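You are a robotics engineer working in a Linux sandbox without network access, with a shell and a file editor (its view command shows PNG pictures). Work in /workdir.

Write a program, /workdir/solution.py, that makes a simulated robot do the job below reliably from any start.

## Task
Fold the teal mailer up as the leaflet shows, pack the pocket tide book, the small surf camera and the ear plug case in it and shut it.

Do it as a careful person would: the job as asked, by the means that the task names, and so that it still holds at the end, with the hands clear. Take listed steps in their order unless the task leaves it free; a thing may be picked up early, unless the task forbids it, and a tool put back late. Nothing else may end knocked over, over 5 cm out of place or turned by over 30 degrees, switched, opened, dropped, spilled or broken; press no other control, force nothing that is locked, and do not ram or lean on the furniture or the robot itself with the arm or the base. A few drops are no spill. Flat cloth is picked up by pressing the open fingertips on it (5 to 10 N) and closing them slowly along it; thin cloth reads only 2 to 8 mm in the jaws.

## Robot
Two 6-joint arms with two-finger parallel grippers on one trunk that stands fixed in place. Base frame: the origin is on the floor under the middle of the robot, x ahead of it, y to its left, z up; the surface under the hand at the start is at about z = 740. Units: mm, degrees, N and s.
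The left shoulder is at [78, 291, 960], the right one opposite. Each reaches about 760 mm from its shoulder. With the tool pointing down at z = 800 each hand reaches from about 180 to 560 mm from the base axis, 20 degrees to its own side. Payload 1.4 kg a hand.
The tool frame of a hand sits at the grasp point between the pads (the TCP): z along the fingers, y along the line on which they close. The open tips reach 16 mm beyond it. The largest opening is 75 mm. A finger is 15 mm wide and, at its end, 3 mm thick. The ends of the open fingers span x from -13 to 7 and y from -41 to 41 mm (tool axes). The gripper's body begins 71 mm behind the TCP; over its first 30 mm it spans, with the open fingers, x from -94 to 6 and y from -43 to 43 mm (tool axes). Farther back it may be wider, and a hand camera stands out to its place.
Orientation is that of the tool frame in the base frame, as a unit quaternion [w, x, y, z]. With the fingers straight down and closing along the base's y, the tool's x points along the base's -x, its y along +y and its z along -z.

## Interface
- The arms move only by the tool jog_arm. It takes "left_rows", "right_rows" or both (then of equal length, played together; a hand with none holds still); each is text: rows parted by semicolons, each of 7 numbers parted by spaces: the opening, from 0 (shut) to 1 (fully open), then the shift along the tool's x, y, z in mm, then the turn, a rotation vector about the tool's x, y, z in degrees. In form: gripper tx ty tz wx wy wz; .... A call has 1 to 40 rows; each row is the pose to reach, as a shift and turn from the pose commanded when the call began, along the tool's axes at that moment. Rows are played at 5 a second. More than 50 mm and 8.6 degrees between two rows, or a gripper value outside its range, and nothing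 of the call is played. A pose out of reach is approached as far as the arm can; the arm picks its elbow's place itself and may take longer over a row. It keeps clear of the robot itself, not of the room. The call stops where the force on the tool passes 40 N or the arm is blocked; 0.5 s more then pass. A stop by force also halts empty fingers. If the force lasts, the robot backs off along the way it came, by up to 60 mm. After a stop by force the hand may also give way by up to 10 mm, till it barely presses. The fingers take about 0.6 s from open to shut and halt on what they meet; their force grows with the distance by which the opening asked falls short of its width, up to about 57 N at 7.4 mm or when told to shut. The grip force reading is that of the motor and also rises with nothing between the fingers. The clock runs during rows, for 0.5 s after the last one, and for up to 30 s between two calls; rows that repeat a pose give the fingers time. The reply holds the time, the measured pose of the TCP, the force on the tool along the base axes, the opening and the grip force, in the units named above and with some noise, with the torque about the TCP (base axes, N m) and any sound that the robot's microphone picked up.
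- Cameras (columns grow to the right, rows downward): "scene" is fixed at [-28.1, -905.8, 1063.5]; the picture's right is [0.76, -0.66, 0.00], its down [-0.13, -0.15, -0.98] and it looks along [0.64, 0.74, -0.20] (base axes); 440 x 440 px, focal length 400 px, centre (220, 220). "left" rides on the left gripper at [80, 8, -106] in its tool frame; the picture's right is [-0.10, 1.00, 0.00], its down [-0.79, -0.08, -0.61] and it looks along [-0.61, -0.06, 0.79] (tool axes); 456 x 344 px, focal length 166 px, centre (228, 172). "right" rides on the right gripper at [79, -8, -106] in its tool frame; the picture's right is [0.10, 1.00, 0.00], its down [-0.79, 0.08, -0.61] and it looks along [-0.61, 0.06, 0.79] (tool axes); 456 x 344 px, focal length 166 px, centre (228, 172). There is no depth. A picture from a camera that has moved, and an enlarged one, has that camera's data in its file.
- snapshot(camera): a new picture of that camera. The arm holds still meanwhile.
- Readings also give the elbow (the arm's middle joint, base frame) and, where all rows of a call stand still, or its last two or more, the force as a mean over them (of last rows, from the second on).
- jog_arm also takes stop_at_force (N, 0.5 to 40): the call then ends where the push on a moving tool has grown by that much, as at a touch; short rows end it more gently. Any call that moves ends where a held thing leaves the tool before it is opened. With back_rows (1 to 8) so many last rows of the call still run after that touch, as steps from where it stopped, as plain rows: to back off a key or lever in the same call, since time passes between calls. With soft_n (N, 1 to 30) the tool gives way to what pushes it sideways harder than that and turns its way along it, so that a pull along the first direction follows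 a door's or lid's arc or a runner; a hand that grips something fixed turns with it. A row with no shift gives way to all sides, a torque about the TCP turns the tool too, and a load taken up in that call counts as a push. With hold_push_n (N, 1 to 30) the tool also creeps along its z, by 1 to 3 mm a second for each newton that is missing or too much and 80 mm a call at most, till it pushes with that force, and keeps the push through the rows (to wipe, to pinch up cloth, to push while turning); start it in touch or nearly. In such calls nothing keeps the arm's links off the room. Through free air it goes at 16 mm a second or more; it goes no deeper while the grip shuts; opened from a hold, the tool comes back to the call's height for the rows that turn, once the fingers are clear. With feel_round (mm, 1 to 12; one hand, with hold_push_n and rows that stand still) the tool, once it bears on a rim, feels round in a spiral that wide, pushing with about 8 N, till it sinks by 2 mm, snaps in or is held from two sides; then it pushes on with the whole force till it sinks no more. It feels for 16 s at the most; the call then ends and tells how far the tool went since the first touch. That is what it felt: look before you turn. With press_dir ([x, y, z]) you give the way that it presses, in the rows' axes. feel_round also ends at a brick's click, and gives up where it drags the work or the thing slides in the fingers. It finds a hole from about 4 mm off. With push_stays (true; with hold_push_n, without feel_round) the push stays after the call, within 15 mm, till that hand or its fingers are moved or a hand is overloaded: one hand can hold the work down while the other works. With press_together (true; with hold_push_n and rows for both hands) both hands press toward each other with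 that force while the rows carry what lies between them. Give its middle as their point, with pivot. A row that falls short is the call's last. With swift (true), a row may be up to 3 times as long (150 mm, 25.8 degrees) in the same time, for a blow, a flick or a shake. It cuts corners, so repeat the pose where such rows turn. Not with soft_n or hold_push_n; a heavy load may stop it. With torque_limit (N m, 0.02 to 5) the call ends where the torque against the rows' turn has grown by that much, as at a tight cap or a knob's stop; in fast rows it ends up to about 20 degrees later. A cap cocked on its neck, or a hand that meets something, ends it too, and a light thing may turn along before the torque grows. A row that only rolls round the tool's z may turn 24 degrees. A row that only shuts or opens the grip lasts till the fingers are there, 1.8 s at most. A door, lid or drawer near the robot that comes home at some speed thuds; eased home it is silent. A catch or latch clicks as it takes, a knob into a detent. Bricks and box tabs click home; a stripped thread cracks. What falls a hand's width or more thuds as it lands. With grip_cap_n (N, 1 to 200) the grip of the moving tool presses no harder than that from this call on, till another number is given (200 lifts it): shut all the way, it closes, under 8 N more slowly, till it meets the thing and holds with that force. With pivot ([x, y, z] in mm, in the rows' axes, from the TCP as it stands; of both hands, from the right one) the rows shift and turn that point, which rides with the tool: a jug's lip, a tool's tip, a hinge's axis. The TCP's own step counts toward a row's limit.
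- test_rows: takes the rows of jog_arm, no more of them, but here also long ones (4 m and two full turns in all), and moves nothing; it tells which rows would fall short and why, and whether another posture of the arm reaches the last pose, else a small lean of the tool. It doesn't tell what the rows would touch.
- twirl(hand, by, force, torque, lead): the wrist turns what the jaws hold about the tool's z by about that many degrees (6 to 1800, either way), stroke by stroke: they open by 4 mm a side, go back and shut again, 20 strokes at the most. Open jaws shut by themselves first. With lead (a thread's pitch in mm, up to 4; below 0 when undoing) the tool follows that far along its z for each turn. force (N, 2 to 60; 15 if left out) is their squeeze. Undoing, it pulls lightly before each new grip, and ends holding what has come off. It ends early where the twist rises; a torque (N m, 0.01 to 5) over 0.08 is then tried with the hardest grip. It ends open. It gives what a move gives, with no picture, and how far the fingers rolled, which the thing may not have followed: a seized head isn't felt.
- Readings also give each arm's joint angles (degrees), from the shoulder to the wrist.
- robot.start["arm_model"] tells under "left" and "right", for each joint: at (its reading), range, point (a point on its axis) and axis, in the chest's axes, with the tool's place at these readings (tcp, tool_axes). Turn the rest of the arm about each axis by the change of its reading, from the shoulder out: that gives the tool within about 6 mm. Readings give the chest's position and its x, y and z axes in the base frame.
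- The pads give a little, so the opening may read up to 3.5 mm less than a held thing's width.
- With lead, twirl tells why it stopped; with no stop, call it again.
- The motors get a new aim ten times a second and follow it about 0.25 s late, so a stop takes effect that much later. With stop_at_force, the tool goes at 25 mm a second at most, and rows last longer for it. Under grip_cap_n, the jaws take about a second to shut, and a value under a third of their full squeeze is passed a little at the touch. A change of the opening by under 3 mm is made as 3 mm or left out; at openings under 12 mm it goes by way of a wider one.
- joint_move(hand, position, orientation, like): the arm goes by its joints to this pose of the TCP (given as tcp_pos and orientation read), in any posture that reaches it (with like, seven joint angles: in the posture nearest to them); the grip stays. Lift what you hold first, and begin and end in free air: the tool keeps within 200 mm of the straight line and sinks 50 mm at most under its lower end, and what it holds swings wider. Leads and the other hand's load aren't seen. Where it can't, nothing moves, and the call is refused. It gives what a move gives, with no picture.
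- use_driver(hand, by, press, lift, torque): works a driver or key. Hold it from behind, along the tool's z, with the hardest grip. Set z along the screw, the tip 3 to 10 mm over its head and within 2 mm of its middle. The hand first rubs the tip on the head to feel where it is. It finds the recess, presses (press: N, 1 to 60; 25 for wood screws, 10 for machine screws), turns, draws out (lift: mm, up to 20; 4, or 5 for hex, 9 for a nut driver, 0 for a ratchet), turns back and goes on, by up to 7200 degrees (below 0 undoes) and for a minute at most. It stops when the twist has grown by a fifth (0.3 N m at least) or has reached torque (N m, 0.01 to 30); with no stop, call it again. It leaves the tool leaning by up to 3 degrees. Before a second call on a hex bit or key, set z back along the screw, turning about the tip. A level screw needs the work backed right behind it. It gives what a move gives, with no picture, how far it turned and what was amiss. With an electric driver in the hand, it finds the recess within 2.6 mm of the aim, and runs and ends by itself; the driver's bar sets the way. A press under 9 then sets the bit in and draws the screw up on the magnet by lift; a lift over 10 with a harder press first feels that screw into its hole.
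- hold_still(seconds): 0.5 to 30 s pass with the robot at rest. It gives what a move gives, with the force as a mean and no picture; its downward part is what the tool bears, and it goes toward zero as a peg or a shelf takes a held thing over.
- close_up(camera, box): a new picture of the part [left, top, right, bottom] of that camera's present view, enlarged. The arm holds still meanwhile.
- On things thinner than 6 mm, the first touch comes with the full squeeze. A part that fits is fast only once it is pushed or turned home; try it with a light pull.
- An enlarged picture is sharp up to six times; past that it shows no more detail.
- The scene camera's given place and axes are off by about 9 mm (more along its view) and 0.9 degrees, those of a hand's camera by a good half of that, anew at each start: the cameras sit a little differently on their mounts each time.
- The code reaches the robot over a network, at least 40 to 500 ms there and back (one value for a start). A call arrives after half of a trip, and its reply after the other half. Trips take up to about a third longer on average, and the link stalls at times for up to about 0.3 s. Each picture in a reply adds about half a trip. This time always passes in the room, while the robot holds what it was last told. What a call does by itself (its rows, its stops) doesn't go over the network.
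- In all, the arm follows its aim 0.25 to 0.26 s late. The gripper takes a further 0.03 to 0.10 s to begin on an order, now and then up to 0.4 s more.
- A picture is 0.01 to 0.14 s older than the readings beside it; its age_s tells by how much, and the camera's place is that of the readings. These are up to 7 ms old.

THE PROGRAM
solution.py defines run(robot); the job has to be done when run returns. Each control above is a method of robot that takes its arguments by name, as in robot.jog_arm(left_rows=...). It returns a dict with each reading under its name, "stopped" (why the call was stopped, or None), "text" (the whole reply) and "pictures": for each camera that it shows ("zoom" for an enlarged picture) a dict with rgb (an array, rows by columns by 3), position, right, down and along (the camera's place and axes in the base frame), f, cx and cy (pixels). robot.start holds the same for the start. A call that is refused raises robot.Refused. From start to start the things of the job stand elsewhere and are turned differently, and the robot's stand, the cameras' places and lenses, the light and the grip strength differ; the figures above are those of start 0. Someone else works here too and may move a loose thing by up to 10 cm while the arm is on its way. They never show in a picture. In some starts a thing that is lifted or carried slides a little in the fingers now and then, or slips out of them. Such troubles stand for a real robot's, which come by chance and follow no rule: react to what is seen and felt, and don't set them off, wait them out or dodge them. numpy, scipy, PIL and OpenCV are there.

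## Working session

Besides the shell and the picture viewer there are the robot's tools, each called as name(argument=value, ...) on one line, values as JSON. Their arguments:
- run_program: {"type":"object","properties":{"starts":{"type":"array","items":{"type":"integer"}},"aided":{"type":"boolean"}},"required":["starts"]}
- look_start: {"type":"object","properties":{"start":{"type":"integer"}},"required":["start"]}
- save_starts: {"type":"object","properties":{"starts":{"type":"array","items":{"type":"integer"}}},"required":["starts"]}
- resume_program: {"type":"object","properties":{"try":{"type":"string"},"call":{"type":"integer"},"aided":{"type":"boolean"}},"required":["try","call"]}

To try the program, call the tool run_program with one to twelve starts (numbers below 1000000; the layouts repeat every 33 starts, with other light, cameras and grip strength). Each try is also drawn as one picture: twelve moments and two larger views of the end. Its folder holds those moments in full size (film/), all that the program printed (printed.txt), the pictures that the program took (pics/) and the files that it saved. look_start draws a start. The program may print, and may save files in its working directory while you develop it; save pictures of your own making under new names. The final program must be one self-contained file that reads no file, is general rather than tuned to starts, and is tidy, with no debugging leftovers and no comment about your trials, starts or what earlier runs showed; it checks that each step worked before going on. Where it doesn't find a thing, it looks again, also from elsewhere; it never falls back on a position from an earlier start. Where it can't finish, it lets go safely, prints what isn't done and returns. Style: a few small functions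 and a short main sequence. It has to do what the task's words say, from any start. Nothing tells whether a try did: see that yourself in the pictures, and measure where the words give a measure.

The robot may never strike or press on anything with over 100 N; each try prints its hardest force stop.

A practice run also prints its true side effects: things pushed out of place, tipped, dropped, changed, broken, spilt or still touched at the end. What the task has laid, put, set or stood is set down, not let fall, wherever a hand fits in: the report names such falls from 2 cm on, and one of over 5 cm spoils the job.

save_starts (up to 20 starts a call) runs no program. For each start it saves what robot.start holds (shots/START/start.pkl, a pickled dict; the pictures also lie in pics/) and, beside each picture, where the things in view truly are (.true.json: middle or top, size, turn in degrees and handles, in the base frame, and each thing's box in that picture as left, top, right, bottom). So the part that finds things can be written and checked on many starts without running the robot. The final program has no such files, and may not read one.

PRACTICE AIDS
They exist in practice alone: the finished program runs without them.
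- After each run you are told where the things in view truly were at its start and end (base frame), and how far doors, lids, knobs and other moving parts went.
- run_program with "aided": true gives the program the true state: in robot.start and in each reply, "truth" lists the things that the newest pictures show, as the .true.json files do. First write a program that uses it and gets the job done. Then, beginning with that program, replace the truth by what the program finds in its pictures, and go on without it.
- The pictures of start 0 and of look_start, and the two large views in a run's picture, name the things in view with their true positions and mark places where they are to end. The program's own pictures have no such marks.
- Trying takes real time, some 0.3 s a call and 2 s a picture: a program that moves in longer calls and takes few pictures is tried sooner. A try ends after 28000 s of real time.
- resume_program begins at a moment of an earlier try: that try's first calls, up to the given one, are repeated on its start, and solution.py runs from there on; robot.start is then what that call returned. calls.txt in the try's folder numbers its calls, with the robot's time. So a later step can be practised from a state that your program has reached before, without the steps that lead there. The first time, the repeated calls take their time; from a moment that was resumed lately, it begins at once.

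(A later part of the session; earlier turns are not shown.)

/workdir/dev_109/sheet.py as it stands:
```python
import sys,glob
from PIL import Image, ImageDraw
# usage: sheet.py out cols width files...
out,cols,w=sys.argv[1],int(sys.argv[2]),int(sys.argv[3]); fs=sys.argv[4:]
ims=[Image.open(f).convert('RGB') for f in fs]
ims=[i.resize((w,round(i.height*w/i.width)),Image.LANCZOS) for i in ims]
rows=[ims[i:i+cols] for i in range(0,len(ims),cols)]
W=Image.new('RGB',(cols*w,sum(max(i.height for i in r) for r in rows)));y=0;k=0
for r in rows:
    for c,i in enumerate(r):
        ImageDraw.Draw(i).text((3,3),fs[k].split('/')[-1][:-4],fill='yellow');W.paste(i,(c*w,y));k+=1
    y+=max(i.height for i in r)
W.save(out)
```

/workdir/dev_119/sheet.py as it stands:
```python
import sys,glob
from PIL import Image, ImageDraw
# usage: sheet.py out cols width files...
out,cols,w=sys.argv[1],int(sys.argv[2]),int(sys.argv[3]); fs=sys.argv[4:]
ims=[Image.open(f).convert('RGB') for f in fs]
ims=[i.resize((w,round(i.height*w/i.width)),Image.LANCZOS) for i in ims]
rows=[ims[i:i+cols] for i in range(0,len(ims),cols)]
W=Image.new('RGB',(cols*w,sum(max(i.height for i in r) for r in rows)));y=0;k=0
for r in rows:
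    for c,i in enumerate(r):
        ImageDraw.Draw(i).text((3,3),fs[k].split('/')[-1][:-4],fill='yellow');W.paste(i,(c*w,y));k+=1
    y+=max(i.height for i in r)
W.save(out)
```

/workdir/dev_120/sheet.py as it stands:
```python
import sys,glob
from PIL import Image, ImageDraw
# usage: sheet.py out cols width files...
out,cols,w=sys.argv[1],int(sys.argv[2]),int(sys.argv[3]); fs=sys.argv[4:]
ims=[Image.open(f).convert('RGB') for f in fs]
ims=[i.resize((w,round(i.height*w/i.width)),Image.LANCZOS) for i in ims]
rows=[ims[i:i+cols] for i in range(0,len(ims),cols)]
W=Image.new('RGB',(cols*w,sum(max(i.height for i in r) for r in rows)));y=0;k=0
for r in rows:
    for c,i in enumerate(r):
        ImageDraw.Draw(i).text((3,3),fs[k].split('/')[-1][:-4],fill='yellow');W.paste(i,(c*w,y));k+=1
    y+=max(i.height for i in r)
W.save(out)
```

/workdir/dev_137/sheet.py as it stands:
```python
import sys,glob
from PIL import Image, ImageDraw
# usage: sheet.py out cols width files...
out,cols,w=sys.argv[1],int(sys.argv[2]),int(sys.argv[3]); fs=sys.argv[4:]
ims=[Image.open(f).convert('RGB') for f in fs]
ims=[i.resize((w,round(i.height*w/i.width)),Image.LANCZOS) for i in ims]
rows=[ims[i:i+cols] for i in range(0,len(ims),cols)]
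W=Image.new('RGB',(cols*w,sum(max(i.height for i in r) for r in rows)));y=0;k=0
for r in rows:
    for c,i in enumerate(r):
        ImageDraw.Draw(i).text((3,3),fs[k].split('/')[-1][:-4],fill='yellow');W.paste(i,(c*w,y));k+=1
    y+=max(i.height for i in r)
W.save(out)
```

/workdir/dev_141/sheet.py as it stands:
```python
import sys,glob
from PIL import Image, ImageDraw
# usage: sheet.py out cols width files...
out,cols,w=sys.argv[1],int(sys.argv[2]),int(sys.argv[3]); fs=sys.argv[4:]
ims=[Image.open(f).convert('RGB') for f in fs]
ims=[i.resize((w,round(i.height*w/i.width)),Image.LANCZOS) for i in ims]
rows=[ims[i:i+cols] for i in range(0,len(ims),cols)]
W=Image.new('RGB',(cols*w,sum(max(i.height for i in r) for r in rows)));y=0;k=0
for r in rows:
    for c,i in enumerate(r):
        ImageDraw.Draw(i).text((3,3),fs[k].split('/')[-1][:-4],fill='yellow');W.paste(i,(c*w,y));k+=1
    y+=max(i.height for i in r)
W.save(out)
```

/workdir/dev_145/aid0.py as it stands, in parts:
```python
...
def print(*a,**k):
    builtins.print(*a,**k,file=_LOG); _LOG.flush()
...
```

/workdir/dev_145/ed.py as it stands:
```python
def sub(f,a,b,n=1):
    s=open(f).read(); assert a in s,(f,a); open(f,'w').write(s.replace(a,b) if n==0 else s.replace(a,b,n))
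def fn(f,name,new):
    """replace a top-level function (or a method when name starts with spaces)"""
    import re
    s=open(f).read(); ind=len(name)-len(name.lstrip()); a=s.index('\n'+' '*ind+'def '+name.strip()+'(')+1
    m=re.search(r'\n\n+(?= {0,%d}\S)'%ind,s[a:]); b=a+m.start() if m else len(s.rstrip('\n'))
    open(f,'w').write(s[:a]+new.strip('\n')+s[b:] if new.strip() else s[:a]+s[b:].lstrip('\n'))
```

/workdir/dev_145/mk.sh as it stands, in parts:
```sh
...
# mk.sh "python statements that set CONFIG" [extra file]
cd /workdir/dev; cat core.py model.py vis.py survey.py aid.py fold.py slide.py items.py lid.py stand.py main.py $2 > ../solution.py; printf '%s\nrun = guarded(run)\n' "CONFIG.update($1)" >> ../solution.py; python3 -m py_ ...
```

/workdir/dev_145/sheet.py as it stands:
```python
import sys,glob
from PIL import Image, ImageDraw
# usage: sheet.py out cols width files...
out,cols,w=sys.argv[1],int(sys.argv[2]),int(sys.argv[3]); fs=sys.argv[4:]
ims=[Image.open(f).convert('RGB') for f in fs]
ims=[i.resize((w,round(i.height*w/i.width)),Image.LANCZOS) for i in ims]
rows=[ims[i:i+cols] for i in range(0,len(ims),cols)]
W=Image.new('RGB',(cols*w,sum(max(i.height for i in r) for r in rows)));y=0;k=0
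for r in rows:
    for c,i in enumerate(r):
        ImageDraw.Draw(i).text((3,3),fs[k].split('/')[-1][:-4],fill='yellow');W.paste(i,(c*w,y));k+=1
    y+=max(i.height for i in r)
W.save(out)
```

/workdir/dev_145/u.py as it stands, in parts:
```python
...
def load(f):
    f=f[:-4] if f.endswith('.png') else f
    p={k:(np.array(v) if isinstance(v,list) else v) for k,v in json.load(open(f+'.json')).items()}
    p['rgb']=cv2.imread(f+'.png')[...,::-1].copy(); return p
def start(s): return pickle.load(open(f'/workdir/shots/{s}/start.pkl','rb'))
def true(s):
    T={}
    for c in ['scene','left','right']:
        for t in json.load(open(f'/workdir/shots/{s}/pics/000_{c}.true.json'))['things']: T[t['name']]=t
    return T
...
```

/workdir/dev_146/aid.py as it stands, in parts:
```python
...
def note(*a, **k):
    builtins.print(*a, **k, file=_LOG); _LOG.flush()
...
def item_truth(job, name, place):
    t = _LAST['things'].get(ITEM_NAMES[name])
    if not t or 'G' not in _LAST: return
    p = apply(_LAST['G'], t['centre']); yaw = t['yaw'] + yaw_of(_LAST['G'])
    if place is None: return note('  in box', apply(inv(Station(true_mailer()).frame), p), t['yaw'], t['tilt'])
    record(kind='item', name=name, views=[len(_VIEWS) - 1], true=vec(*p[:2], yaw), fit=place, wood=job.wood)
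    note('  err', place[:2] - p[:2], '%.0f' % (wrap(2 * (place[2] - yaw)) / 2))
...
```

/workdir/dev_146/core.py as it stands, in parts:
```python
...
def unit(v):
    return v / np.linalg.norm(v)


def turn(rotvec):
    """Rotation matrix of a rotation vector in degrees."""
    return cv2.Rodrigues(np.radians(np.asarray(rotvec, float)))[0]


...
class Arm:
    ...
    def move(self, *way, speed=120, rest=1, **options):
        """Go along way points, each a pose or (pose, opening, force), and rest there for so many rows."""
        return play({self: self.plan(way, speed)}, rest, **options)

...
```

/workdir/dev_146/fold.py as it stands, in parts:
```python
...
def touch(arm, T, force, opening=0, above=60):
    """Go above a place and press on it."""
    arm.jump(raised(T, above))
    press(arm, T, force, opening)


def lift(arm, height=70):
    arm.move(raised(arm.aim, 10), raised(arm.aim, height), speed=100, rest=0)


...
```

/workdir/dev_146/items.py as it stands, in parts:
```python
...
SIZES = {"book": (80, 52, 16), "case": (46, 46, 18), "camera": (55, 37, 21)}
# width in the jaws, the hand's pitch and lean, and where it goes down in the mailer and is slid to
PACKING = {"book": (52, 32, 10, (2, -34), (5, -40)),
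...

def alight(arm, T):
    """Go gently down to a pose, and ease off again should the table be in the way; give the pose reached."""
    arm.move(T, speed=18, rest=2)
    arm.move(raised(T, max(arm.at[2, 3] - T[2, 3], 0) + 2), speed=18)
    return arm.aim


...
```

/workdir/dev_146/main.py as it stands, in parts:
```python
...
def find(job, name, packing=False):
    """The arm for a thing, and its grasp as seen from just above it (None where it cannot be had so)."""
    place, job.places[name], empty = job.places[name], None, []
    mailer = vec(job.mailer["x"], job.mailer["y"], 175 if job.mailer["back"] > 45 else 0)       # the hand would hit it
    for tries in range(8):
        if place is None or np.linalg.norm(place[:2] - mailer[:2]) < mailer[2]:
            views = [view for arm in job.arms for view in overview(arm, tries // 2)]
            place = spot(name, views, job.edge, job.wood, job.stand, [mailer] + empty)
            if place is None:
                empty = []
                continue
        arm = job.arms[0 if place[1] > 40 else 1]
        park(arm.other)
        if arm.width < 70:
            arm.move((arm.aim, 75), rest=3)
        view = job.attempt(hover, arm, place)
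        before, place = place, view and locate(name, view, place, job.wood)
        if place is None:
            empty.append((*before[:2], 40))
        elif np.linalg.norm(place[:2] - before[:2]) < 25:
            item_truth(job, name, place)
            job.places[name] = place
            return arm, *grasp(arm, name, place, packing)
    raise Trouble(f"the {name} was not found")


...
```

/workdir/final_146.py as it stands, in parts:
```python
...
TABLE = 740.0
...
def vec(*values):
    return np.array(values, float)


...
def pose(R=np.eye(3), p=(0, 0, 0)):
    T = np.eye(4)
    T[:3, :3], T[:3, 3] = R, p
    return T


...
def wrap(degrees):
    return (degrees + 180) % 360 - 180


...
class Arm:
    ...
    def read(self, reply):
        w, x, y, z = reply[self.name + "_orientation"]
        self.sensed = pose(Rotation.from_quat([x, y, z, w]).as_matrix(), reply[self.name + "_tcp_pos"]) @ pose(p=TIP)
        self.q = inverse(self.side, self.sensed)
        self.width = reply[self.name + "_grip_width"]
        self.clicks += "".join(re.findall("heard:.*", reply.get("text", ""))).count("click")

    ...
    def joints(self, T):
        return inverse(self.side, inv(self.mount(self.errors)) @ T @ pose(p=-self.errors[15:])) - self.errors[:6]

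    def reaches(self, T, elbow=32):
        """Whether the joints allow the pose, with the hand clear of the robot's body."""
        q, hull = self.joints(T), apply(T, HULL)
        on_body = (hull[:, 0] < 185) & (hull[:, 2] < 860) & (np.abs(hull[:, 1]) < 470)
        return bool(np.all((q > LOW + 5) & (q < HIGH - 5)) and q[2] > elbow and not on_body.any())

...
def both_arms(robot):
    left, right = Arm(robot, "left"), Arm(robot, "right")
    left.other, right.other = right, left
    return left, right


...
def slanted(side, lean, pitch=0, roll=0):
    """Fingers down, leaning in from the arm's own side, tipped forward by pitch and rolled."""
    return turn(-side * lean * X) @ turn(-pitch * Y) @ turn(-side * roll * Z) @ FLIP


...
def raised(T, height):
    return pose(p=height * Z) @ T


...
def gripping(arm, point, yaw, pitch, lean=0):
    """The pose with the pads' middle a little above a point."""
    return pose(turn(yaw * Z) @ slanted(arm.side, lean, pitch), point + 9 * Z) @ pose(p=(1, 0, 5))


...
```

```bash
cd /workdir/dev; cat > t59.py <<'EOF'
import pickle,numpy as np,glob,json
exec(open('/workdir/final_146.py').read())
class R: start=pickle.load(open('/workdir/shots/18/start.pkl','rb'))
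L,Rr=both_arms(R)
N={'pocket tide book':'book','small surf camera':'camera','ear plug case':'case'}
seen={}
for d in sorted(glob.glob('/workdir/shots/*')):
    k=int(d.split('/')[-1])%33
    for f in glob.glob(d+'/pics/*.true.json'):
        t=json.load(open(f)); t=t['things'] if isinstance(t,dict) else t
        for x in t:
            if x['name'] in N: seen[k,N[x['name']]]=vec(*x['centre'][:2],x['yaw'])
def how(arm,name,place):
    x,y,yaw=place
    away = np.degrees(np.arctan2(y - 300 * arm.side, x - 60))
    holds = {"book": [(yaw + by, 52) for by in (0, 180)], "case": [(away + by, 46) for by in (0, 45, -45, 90, -90)],
             "camera": [(yaw + by, 58 if by % 180 else 40) for by in (0, 90, 180, 270)]}[name]
    holds.sort(key=lambda hold: abs(wrap(hold[0] - away)))
    for skew, lean in [(0, 0)] + [(skew, lean) for skew in (0, 12, -12, 24, -24) for lean in (0, 8, -8)]:
        for pitch in (0, 10, -10, 20, -20, 30, 38, 45):
            for yaw, width in holds:
                T = gripping(arm, vec(x, y, TABLE + abs(lean) / 3), yaw + skew, pitch, lean)
                if arm.reaches(T) and arm.reaches(raised(T, 35)): return skew,lean,pitch,round(arm.joints(T)[2])
print(len(seen))
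rows=[]
for (k,n),p in seen.items():
    arm=L if p[1]>40 else Rr
    rows.append((round(np.hypot(p[0]-60,p[1]-300*arm.side)),k,n,p.round(),how(arm,n,p)))
for r in sorted(rows,key=lambda r:-r[0])[:18]: print(*r)
pickle.dump(seen,open('items.pkl','wb'))
for r in range(520,780,20):
    print(r,[(p,round(L.joints(T)[2])) for p in range(0,81,10) for T in [pose(slanted(1,0,p),(60+r,300,756))] if L.reaches(T) and L.reaches(raised(T,25))])
EOF
python3 t59.py
```

```text
99
619 13 case [655. 131.  66.] (0, 0, 38, 57)
613 22 book [670. 356.  61.] (0, 8, 38, 42)
601 4 book [ 661.  318. -180.] (0, 0, 30, 46)
577 22 camera [ 629. -203.  -35.] (0, 0, 30, 45)
573 18 book [633. 312. 135.] (0, 0, 30, 46)
562 16 book [622. 322. 131.] (0, 0, 30, 50)
546 8 case [591. 426.  -5.] (0, 0, 20, 55)
542 0 camera [ 601. -334.  -12.] (0, 0, 20, 57)
541 3 book [588. 416.  66.] (0, 0, 20, 45)
536 3 camera [556. -96. 126.] (0, 0, -10, 39)
530 3 case [589. 275. -17.] (0, 0, 20, 64)
526 1 book [563. 454. 177.] (0, 0, 20, 64)
521 14 book [580. 266. -95.] (0, 0, 0, 37)
514 30 book [ 563.  404. -107.] (0, 0, 10, 46)
513 30 case [572. 274. -31.] (0, 0, 0, 46)
494 24 book [ 552.  341. -101.] (0, 0, 0, 51)
489 17 case [472. 564. 165.] (0, 0, 0, 39)
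483 4 camera [ 537. -226.  -72.] (0, 0, 0, 61)
520 [(10, 39), (20, 68), (30, 87), (40, 102), (50, 113), (60, 122), (70, 127)]
540 [(20, 58), (30, 80), (40, 95), (50, 107), (60, 116), (70, 122), (80, 123)]
560 [(20, 44), (30, 71), (40, 88), (50, 101), (60, 111), (70, 116), (80, 118)]
580 [(30, 61), (40, 81), (50, 95), (60, 104), (70, 111), (80, 113)]
600 [(30, 48), (40, 72), (50, 87), (60, 98), (70, 105), (80, 107)]
620 [(40, 62), (50, 80), (60, 91), (70, 98), (80, 101)]
640 [(40, 50), (50, 71), (60, 84), (70, 92), (80, 95)]
660 [(50, 61), (60, 76), (70, 84), (80, 88)]
680 [(50, 48), (60, 67), (70, 76), (80, 81)]
700 [(60, 56), (70, 67), (80, 72)]
720 [(60, 40), (70, 57), (80, 63)]
740 [(70, 42), (80, 51)]
760 [(80, 34)]
```

View /workdir/runs/146_start525/film.png

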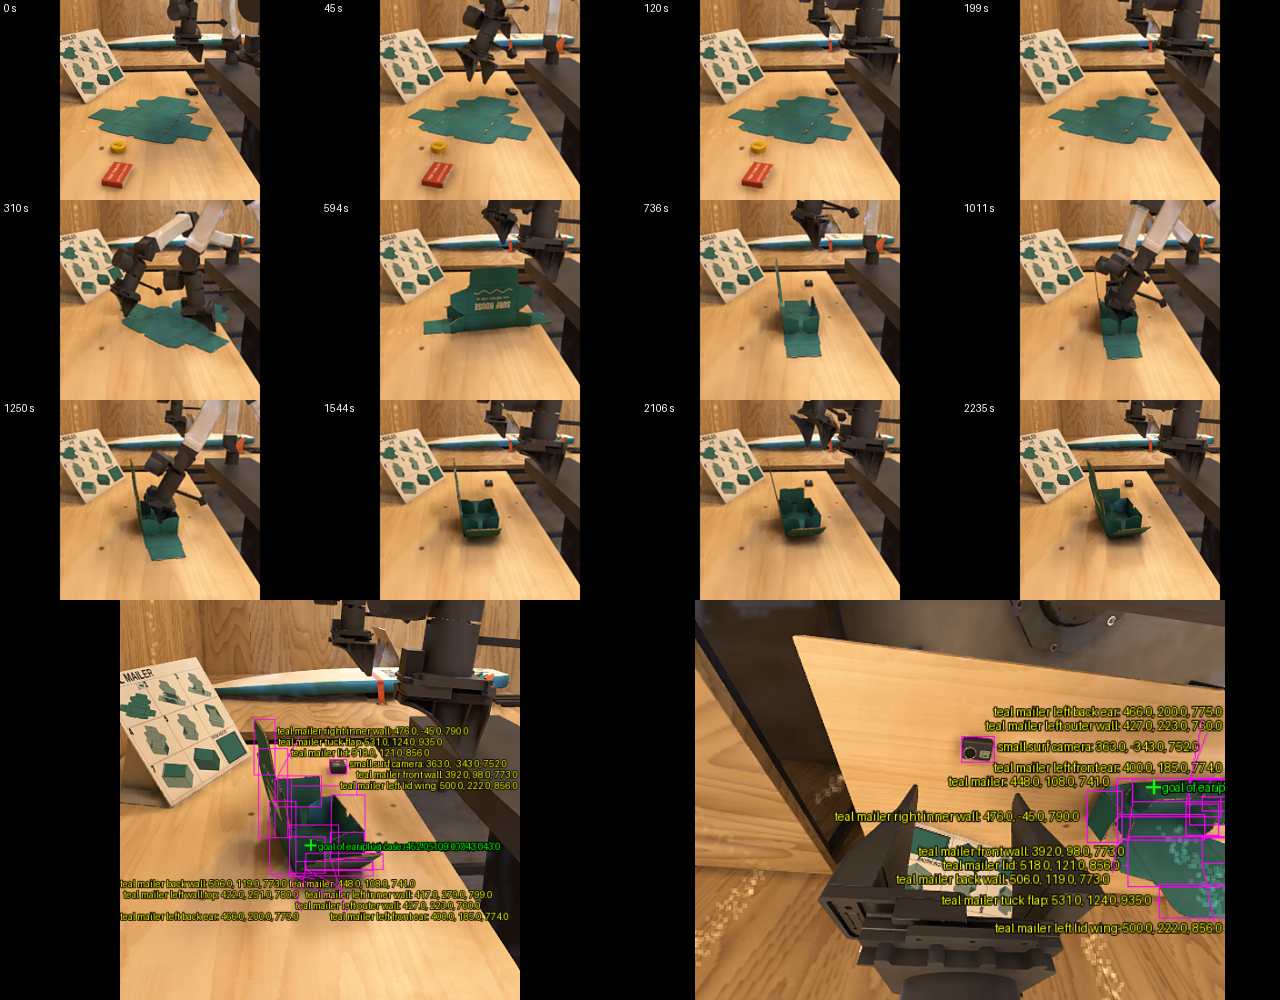

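```bash
cd /workdir; sed -n 60,250p dev/fold.py; cat runs/145_start525/printed.txt | cut -c1-150
```

```text
def get_under_lid(arm, station):
    """Get under the tuck flap: in its middle, or nearer to the robot where the arm would be too stretched."""
    get_under(arm, station, np.clip(480 - apply(station.frame, 279 * Y)[0], -50, 0), 279)


def sweep(arm, station, x, crease, path, opening=0, lean=50, speed=80):
    """Take the outer finger's end along (angle, radius, force) about a crease."""
    arm.bearing = vec(0, arm.side * opening / 2, 0)
    hinge = vec(x, arm.side * crease, BOARD / 2)
    arm.move(*[(station.hand(arm, hinge + radius * ray(arm.side, angle), lean) @ pose(p=-arm.bearing),
                opening, station.way(force * ray(arm.side, angle + 90))) for angle, radius, force in path], speed=speed)


def backed(T, distance):
    return T @ pose(p=-distance * Z)


def hold_floor(arm, station, force=14):
    """Press on the floor between the standing walls."""
    T = station.hand(arm, (-10, arm.side * 12, 4), 16, 25)
    arm.jump(station.hand(arm, (-70, arm.side * 190, 150), 22, 25))
    arm.move((raised(T, 100), 0), (raised(T, 40), 0), speed=160, rest=0)
    press(arm, T, -force * Z)


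def break_front(arm, holder, station):
    """Hold the front wall down and lift the rest of the blank, so that the wall then stands off the table."""
    touch(holder, station.hand(holder, (0, -72, 4), 58), vec(0, 1, -15))
    get_under_lid(arm, station)
    sweep(arm, station, 0, -54, [(a, 313, 1) for a in range(8, 57, 4)], 30, speed=100)
    arm.wait(2)
    sweep(arm, station, 0, -54, [(a, 313, 0) for a in (48, 40, 32, 24)], 30, speed=100)
    lift(holder)
    sweep(arm, station, 0, -54, [(16, 313, 0), (8, 315, 0), (4, 322, 0), (4, 360, 0)], 30)
    lift(arm)
    park(holder)


def fold_back(arm, holder, station, angle):
    """Raise the lid and with it the back wall, and bend that far enough past square that it stays up."""
    touch(holder, station.hand(holder, (0, -25, 4), 58), vec(0, 1, -15))
    if angle < 12:
        get_under_lid(arm, station)
        sweep(arm, station, 0, 54, [(a, 205, 1.5) for a in range(10, 51, 5)], 30)
        sweep(arm, station, 0, 54, [(35, 207, 0), (20, 210, 0), (12, 250, 0)], 30)
    else:
        arm.jump(station.hand(arm, (0, 310, 90), 50))
    sweep(arm, station, 0, 54, [(12, 250, 0), (12, 250, 0), (10, 200, 0)])
    sweep(arm, station, 0, 54, [(a, 200, 1.5) for a in range(20, 81, 10)] + [(80, 150, 2), (80, 100, 3), (85, 55, 4)]
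          + [(a, 52, 5) for a in range(95, 166, 10)])
    arm.wait(10)
    sweep(arm, station, 0, 54, [(a, 52, 0) for a in (150, 120, 90, 60)] + [(45, 150, 0)])
    lift(holder)
    park(arm)


def fold_front(arm, holder, station, depth):
    """Raise the front wall in the same way, while the other hand reaches over the lid to hold the floor."""
    over = [station.hand(holder, (-110, 170, 255), 0, 25), station.hand(holder, (-110, -10, 255), 0, 25),
            station.hand(holder, (-90, -10, 120), 0, 22), station.hand(holder, (-45, 9, 64), 0, 22)]
    holder.jump(over[0])
    holder.move((over[1], 0), *over[2:], speed=160)
    press(holder, station.hand(holder, (-45, 15, 4), 3, 22), vec(0, -2.5, -13))
    arm.jump(station.hand(arm, (30, -170, 70), 50))
    sweep(arm, station, 30, 54, [(6, 100, 0), (5, 80, 0)])
    sweep(arm, station, 30, 54, [(7, 60, 0), (12, 52, 1)], speed=30)
    sweep(arm, station, 30, 54, [(a, 50, 4) for a in range(20, 101, 10)])
    sweep(arm, station, 30, 54, [(a, a / 5 + 30, 5) for a in (110, 120, 130, 140)], 0, 60, 35)
    down = station.way(vec(0, 2, -6))
    arm.move((arm.aim, 0, down))        # from here on the push itself holds the mailer down
    holder.move(raised(holder.aim, 10), *over[:1:-1], speed=80)
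    arm.move((pose(p=station.way(vec(0, 7, -depth))) @ arm.aim, 0, down), speed=20)
    arm.wait(10)
    sweep(arm, station, 30, 54, [(a, 56, 0) for a in (140, 120, 90, 60)] + [(45, 120, 0)], 0, 60)
    park(arm)
    holder.move(*over[1::-1], speed=160)


def set_mailer(arm, mailer, goal):
    """Take the front wall between the jaws, set it upright and bring the mailer to the goal."""
    held = pose(turn((90 - 90 * arm.side) * Z) @ slanted(arm.side, 0, 10), (-25 * arm.side, -55, 38))
    grip = mailer.frame @ held
    arm.jump(raised(grip, 215) @ pose(turn(-12 * Y)))
    arm.move((raised(grip, 60), 50), speed=160, rest=0)
    arm.move((grip, 50), speed=80)
    arm.move((grip, 0), rest=3)
    arm.move(*[between(mailer.frame, goal, share) @ held for share in np.linspace(0, 1, 10)], rest=3)
    arm.move((arm.at, 30), rest=2)
    arm.move(raised(arm.aim, 70), pose(slanted(arm.side, 20, 20), apply(goal, (-150 * arm.side, -90, 170))), rest=0)


def fold_ear(arm, station, end, peak):
    """Push an ear of the front (end -1) or back (end 1) wall in, far enough past square that it stays."""
    def at(angle, force):
        c, s = np.cos(np.radians(angle)), np.sin(np.radians(angle))
        along, push = vec(-end * s, arm.side * c, 0), vec(-end * c, -arm.side * s, 0)
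        late = np.clip((angle - 95) / 60, 0, 1)
        slant = (60 - 10 * late, 10, 0, 45 * late * arm.side) if end > 0 else (60, np.clip(angle / 6, 0, 14))
        root = vec(end * 54, arm.side * 87.4, np.interp(angle, (0, 90, 150), (21, 30, 24)))
        radius = np.interp(angle, (0, 80, 120), (29, 32 - 2.5 * end, 35))
        return station.hand(arm, root + radius * along - 5 * push, *slant), 0, station.way(force * push)

    arm.bearing = np.zeros(3)
    start = station.hand(arm, (96 if end > 0 else -86, arm.side * 118, 24), 60, 14 if end > 0 else 0)
    arm.jump(raised(backed(start, 70), 30))
    arm.move((backed(start, 50), 0), start, rest=0)
    arm.move(*[at(angle, 1.5) for angle in range(-10, 91, 20)], speed=55)
    if np.linalg.norm((arm.at - arm.aim)[:3, 3]) < 11:      # else the finger is caught, and would overturn the wall
        arm.move(*[at(angle, 2) for angle in np.linspace(100, peak, 6)], speed=80)
        arm.wait(8)
        arm.move(at(140, 0), at(115, 0), speed=110, rest=0)
    arm.move(at(90, 0), at(65, 0), backed(at(65, 0)[0], 60), speed=110, rest=0)


def release_floor(arm, station):
    lift(arm, 100)
    arm.move(station.hand(arm, (-70, arm.side * 190, 150), 22, 25), speed=200, rest=0)


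def erect(arm, station, end, low=False):
    """Push the front (end -1) or back (end 1) wall upright from outside; low, the hand passes under the lid's wing."""
    def at(x):
        if low:
            return station.hand(arm, (x, arm.side * 78, 32), 69, (x - 58) * 0.43)
        return station.hand(arm, (end * x, arm.side * 76, 45), 63, 18 * (end < 0))

    start = at(92 + 4 * end)
    arm.jump(raised(backed(start, 90), 20))
    arm.move((backed(start, 70), 0), start, rest=0)
    arm.move((at(56), 0, station.way((2 if low else 1.5) * -end * X)), speed=50, rest=15)
    arm.move(start, backed(start, 90), rest=0)


def raise_side(arm, station):
    """Fold an outer side wall up against the ears."""
    get_under(arm, station, 0, 222.5)
    sweep(arm, station, 0, 90.7, [(a, 118, 1.5) for a in range(15, 91, 5)], 30, 54)
    sweep(arm, station, 0, 90.7, [(a, 120, 0) for a in (70, 50, 35)] + [(25, 130, 0), (20, 175, 0)], 30, 54, 120)


def roll_wall(arm, station):
    """Push a raised side wall upright and fold its inner half over till it points into the box."""
    side = arm.side

    def pushing(centre, radius, angle, force, lean, pitch=25, opening=0, x=-8):
        at = vec(x, side * centre[0], centre[1]) + radius * ray(side, angle)
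        T = station.hand(arm, at, lean, pitch) @ pose(p=side * opening / 2 * Y)
        return T, opening, station.way(force * ray(side, angle + 90))

    arm.bearing = np.zeros(3)
    arm.jump(pushing((90.7, 1.4), 190, 25, 0, 50, 10)[0])
    arm.move(pushing((90.7, 1.4), 170, 18, 0, 50, 8), pushing((90.7, 1.4), 110, 20, 0, 50, 8), rest=0)
    arm.move(*[pushing((90.7, 1.4), 110, a, 1.5, 50, min(a / 2.5, 25)) for a in range(30, 91, 10)], speed=80)
    arm.bearing = vec(0, side * 15, 0)
    arm.move(*[pushing((90.7, 64.5), 46, a, 2.5, 50 - (a - 90) / 3, 25 + (a - 90) / 3, min(a - 80, 66), -8 + 0.6 * (a - 90))
               for a in range(100, 151, 10)], speed=60)
    arm.move(*[pushing((88, 66), 44, a, 3, 22, 45, 66, 28) for a in range(160, 181, 10)], speed=60)


def lock_wall(arm, station):
    """Close the jaws round a side wall, and press on its top with the palm till the tabs click into the floor."""
    def jaws(inner, opening, z, force, lean=0):
        T = station.hand(arm, (30, arm.side * inner, z), lean, 45) @ pose(p=arm.side * opening / 2 * Y)
        return T, opening, -force * Z

    arm.move(jaws(44, 62, 60, 3, 10), jaws(45, 54, 52, 3), speed=40)
    arm.move(jaws(47, 50, 40, 3), jaws(54, 42, 32, 3), speed=30)
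    arm.move(jaws(63, 32, 28, 2), jaws(72, 21, 26, 1), speed=20)
    arm.bearing, clicks = vec(4, 0, -80), arm.clicks
    arm.move(jaws(87.4, 0, 23, 0), speed=20, rest=5, grip_cap_n=200)
    station = station.shifted(0.7 * station.way(Y) @ (arm.at - arm.aim)[:3, 3] * Y)
    for tries in range(5):
        arm.move(jaws(75, 18, 24, 1), speed=20, rest=3, grip_cap_n=200)
        if tries > 1 and arm.side < 0:      # an ear is in the way where its wall leans out
            for end in (1, -1) if tries % 2 else (-1, 1):
                erect(arm.other, station.shifted(8 * X), end)
        arm.move(jaws(87.4, 0, 22, 0), speed=20, rest=5, grip_cap_n=200)
        if not 5 < arm.width < 15:
            raise Trouble("the wall is not between the jaws")
        arm.move(jaws(87.4, 0, 22, 0), rest=2, grip_cap_n=7)
        arm.move(jaws(87.4, 0, 15, 8), jaws(87.4, 0, 14, 23), speed=18, rest=4, may_stop=True)
        arm.move(jaws(87.4, 0, 16, 2), speed=40)
        if arm.clicks >= clicks + (2 if tries < 2 else 1):
            arm.move((arm.at, 30), rest=3, grip_cap_n=200)
            arm.bearing = np.zeros(3)
            lift(arm, 80)
            return True
Step not achieved at attempt 1: raising the front wall
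Trouble: stopped (left hand): the held thing left the tool; the commanded pose is now the measured one
Step not achieved at attempt 1: shutting the lid
Trouble: the right hand cannot reach [616. 214. 851.]
Step not achieved at attempt 2: shutting the lid
Trouble: the left hand cannot reach [591. 485. 950.]
Trouble: the right hand cannot reach [616. 214. 851.]
Step not achieved at attempt 3: shutting the lid
Trouble: the left hand cannot reach [591. 485. 950.]
Trouble: the right hand cannot reach [616. 214. 851.]
Step not achieved at attempt 4: shutting the lid
Trouble: the left hand cannot reach [591. 485. 950.]
Trouble: the right hand cannot reach [616. 214. 851.]
Step not achieved at attempt 5: shutting the lid
Trouble: the left hand cannot reach [591. 485. 950.]
Not done: shutting the lid; putting the leaflet back
```

```bash
cd /workdir; P=runs/146_start525/pics; ls $P | grep png | awk -F_ '$1+0>230' | sort -n | tr '\n' ' '; echo; grep -c . runs/146_start525/calls.txt; grep "close_up\|snapshot" runs/146_start525/calls.txt | awk '$2>550{printf "%s:%d ", $1,$2}'; echo; cat dev/inside.py; sed -n 1,30p dev/ov.py
```

```text
244_left.png 249_right.png 268_left.png 273_right.png 300_zoom.png 305_zoom.png 336_zoom.png 341_zoom.png 367_zoom.png 373_zoom.png 387_zoom.png 392_zoom.png 437_zoom.png 441_zoom.png 447_zoom.png 451_zoom.png 488_zoom.png 492_zoom.png 498_zoom.png 503_zoom.png 543_zoom.png 547_zoom.png 553_zoom.png 557_zoom.png 600_zoom.png 604_zoom.png 610_zoom.png 614_zoom.png 629_zoom.png 634_zoom.png 659_zoom.png 663_zoom.png 669_zoom.png 673_zoom.png 707_zoom.png 712_zoom.png 718_zoom.png 722_zoom.png 736_zoom.png 741_zoom.png 767_zoom.png 772_zoom.png 794_zoom.png 799_zoom.png 836_zoom.png 841_zoom.png 864_zoom.png 869_zoom.png 921_zoom.png 926_zoom.png 939_zoom.png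 944_zoom.png 995_zoom.png 1000_zoom.png 1051_zoom.png 1056_zoom.png 1069_zoom.png 1075_zoom.png 1125_zoom.png 1131_zoom.png 1181_zoom.png 1186_zoom.png 
1128
320:588 325:596 338:627 343:635 385:736 389:742 395:751 399:758 434:844 438:850 444:859 448:865 486:959 490:965 496:974 500:981 541:1090 545:1096 551:1105 555:1111 569:1149 574:1156 598:1207 602:1213 608:1222 612:1229 645:1313 649:1319 655:1328 659:1334 673:1372 678:1379 703:1432 708:1439 729:1483 734:1490 770:1556 775:1563 798:1614 803:1622 853:1719 858:1726 871:1757 876:1764 926:1857 931:1864 981:1960 986:1968 999:1998 1004:2006 1054:2099 1059:2106 1109:2203 1114:2211 
import sys,glob,os,json,re,numpy as np
from PIL import Image, ImageDraw
ims=[]
for d in sorted(glob.glob('/workdir/runs/%s_start*'%sys.argv[1])):
    fs=sorted(glob.glob(d+'/pics/*_zoom.json'),key=lambda f:int(os.path.basename(f).split('_')[0]))
    pick=None
    for f in fs:
        j=json.load(open(f)); c=j.get('camera',j) if isinstance(j.get('camera',j),dict) else j
        p,a=np.array(c['position']),np.array(c['along'])
        if 930<p[2]<1040 and 300<p[0]<460 and abs(p[1]-100)<130 and a[2]<-0.55: pick=f
    im=Image.open(pick[:-4]+'png').convert('RGB'); im=im.resize((420,im.height*420//im.width)); ImageDraw.Draw(im).text((3,3),d.split('/')[-1]+' '+os.path.basename(pick),fill='yellow'); ims.append(im)
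h=max(i.height for i in ims); W=Image.new('RGB',(420*3,h*((len(ims)+2)//3)))
for k,i in enumerate(ims): W.paste(i,(420*(k%3),h*(k//3)))
W.save('/workdir/v/inside.png')
"""offline views from a run"""
from off import *
import off, pickle, json, glob, os
def keep(*a): pass
off.keep=keep
def rundir(n): return sorted(glob.glob('/workdir/runs/%03d_*'%int(n)))[0] if str(n).isdigit() else '/workdir/runs/'+n
class Run:
    def __init__(s,n):
        s.d=rundir(n); s.meta,s.records=pickle.load(open(s.d+'/data.pkl','rb'))
        s.arms=fake()
        if os.path.exists(s.d+'/stage01.pkl'):
            st=pickle.load(open(s.d+'/stage01.pkl','rb')); s.st=st
            for a,c in zip(s.arms,st['cal']): a.errors,a.lens=np.r_[c[0],0,0,0][:18],c[1]
    def view(s,k):
        m=s.meta[k]; rgb=cv2.imread(s.d+'/v%03d.png'%k)[...,::-1].astype(np.float32); rgb[rgb.max(2)==0]=np.nan
        v=View(dict(rgb=rgb,f=m['f'],cx=m['centre'][0]+.5,cy=m['centre'][1]+.5),m['at']); v.q=m['q']; v.arm=s.arms[m['arm']=='right']; v.n=k
        return v
def M(state): return Mailer(0,0,0).but(state)
def overlay(v,m,span=3,k=2):
    im=cv2.resize(np.nan_to_num(v.rgb,nan=255).astype(np.uint8),None,fx=k,fy=k); f,p,_,ev=trace(v,m,span)
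    for q in v.pixels(rim(m,f)): cv2.circle(im,tuple(np.round((np.clip(q,-9,9999)+.5)*k).astype(int).tolist()),0,(255,255,255))
    for q,w in zip(p,ev):
        if abs(w)>.2: cv2.circle(im,tuple(np.round((q+.5)*k).astype(int).tolist()),1,(255,255,0) if w>0 else (255,0,0))
    return im
def tile(ims,cols,path='/workdir/v/a.png',w=None):
    if w: ims=[cv2.resize(i,(w,i.shape[0]*w//i.shape[1]),interpolation=cv2.INTER_AREA) for i in ims]
    h=max(i.shape[0] for i in ims); W=max(i.shape[1] for i in ims)
    ims=[np.pad(i,((0,h-i.shape[0]),(0,W-i.shape[1]),(0,0))) for i in ims]; ims+=[0*ims[0]]*(-len(ims)%cols)
    cv2.imwrite(path,np.vstack([np.hstack(ims[i:i+cols]) for i in range(0,len(ims),cols)])[...,::-1])
```

```bash
cd /workdir; P=runs/146_start525/pics; python3 dev/sheet.py v/s525.png 4 380 $P/{387,392,437,441,447,451,488,492,498,503,543,547,553,557,600,604,610,614,659,663}_zoom.png; python3 dev/sheet.py v/s525b.png 4 380 $P/{669,673,707,712,718,722,736,741,767,772,794,799,836,841,864,869,921,926,1181,1186}_zoom.png
```

```text
(no output)
```

View /workdir/v/s525b.png

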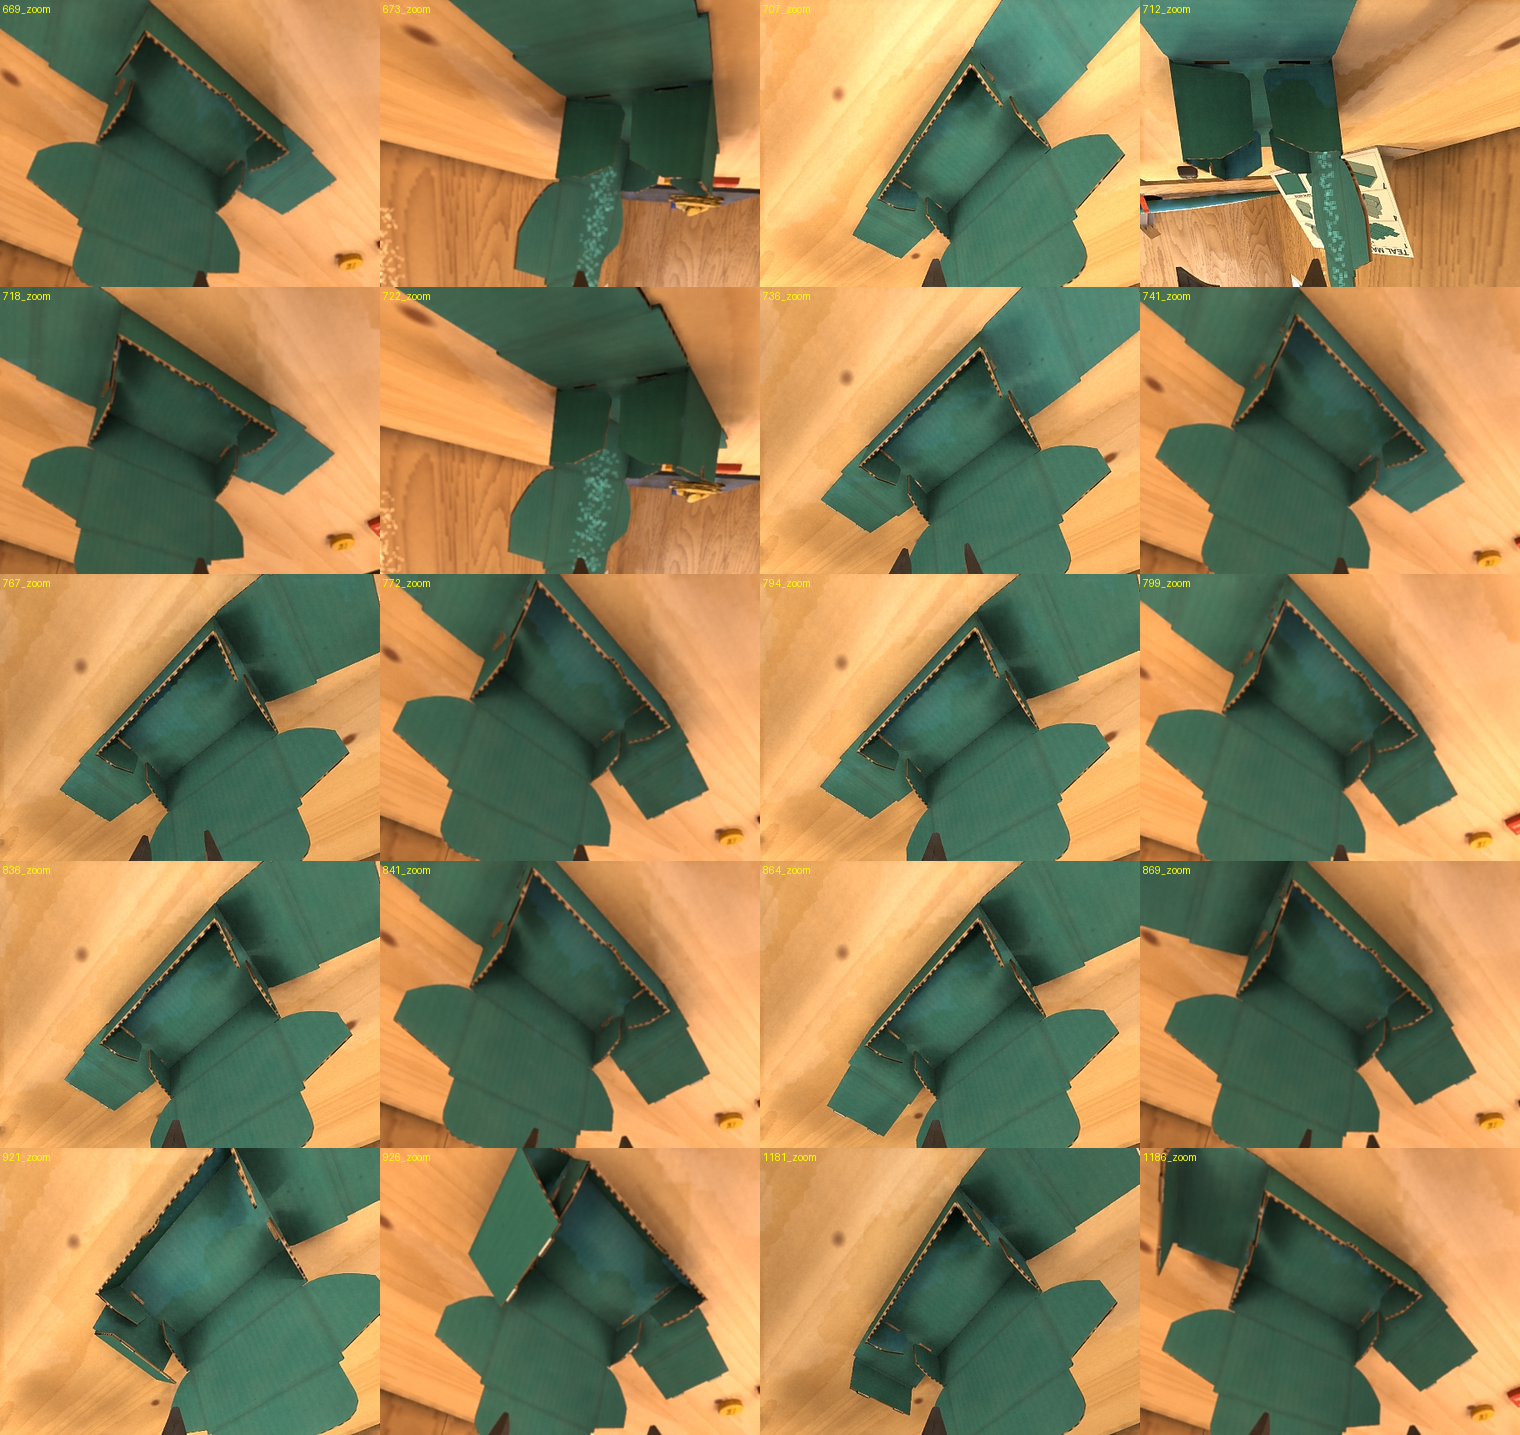

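```bash
cd /workdir/dev; cat > e37.py <<'EOF'
from ed import *
sub('items.py','''def alight(arm, T):''','''def draw_near(arm, name, place):
    """Press on a thing that lies far off and draw it toward the shoulder; give its new place."""
    out = vec(place[0] - 60, place[1] - 300 * arm.side, 0)
    heading = turn(np.degrees(np.arctan2(out[1], out[0])) * Z) @ slanted(arm.side, 0, 40)
    top, pull = vec(*place[:2], TABLE + SIZES[name][2]) - 8 * unit(out), 510 * unit(out) - out
    touch(arm, pose(heading, top), -5 * Z, above=35)
    arm.move((pose(heading, top + pull), 0, 2 * unit(pull) - 5 * Z), speed=45, rest=2)
    lift(arm, 50)
    return place + pull


def alight(arm, T):''')
sub('main.py','''        elif np.linalg.norm(place[:2] - before[:2]) < 25:
            item_truth(job, name, place)
''','''        elif tries < 4 and np.hypot(place[0] - 60, place[1] - 300 * arm.side) > FAR:
            item_truth(job, name, place)
            place = draw_near(arm, name, place)
            note("  drawn to", place)
        elif np.linalg.norm(place[:2] - before[:2]) < 25:
            item_truth(job, name, place)
''')
sub('items.py','''# width in the jaws''','''FAR = 540       # from a shoulder, beyond which the arm is too stretched for a sure grasp
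# width in the jaws''')
EOF
python3 e37.py; ./mk.sh 'until="making room"'
```

```text
(no output)
```

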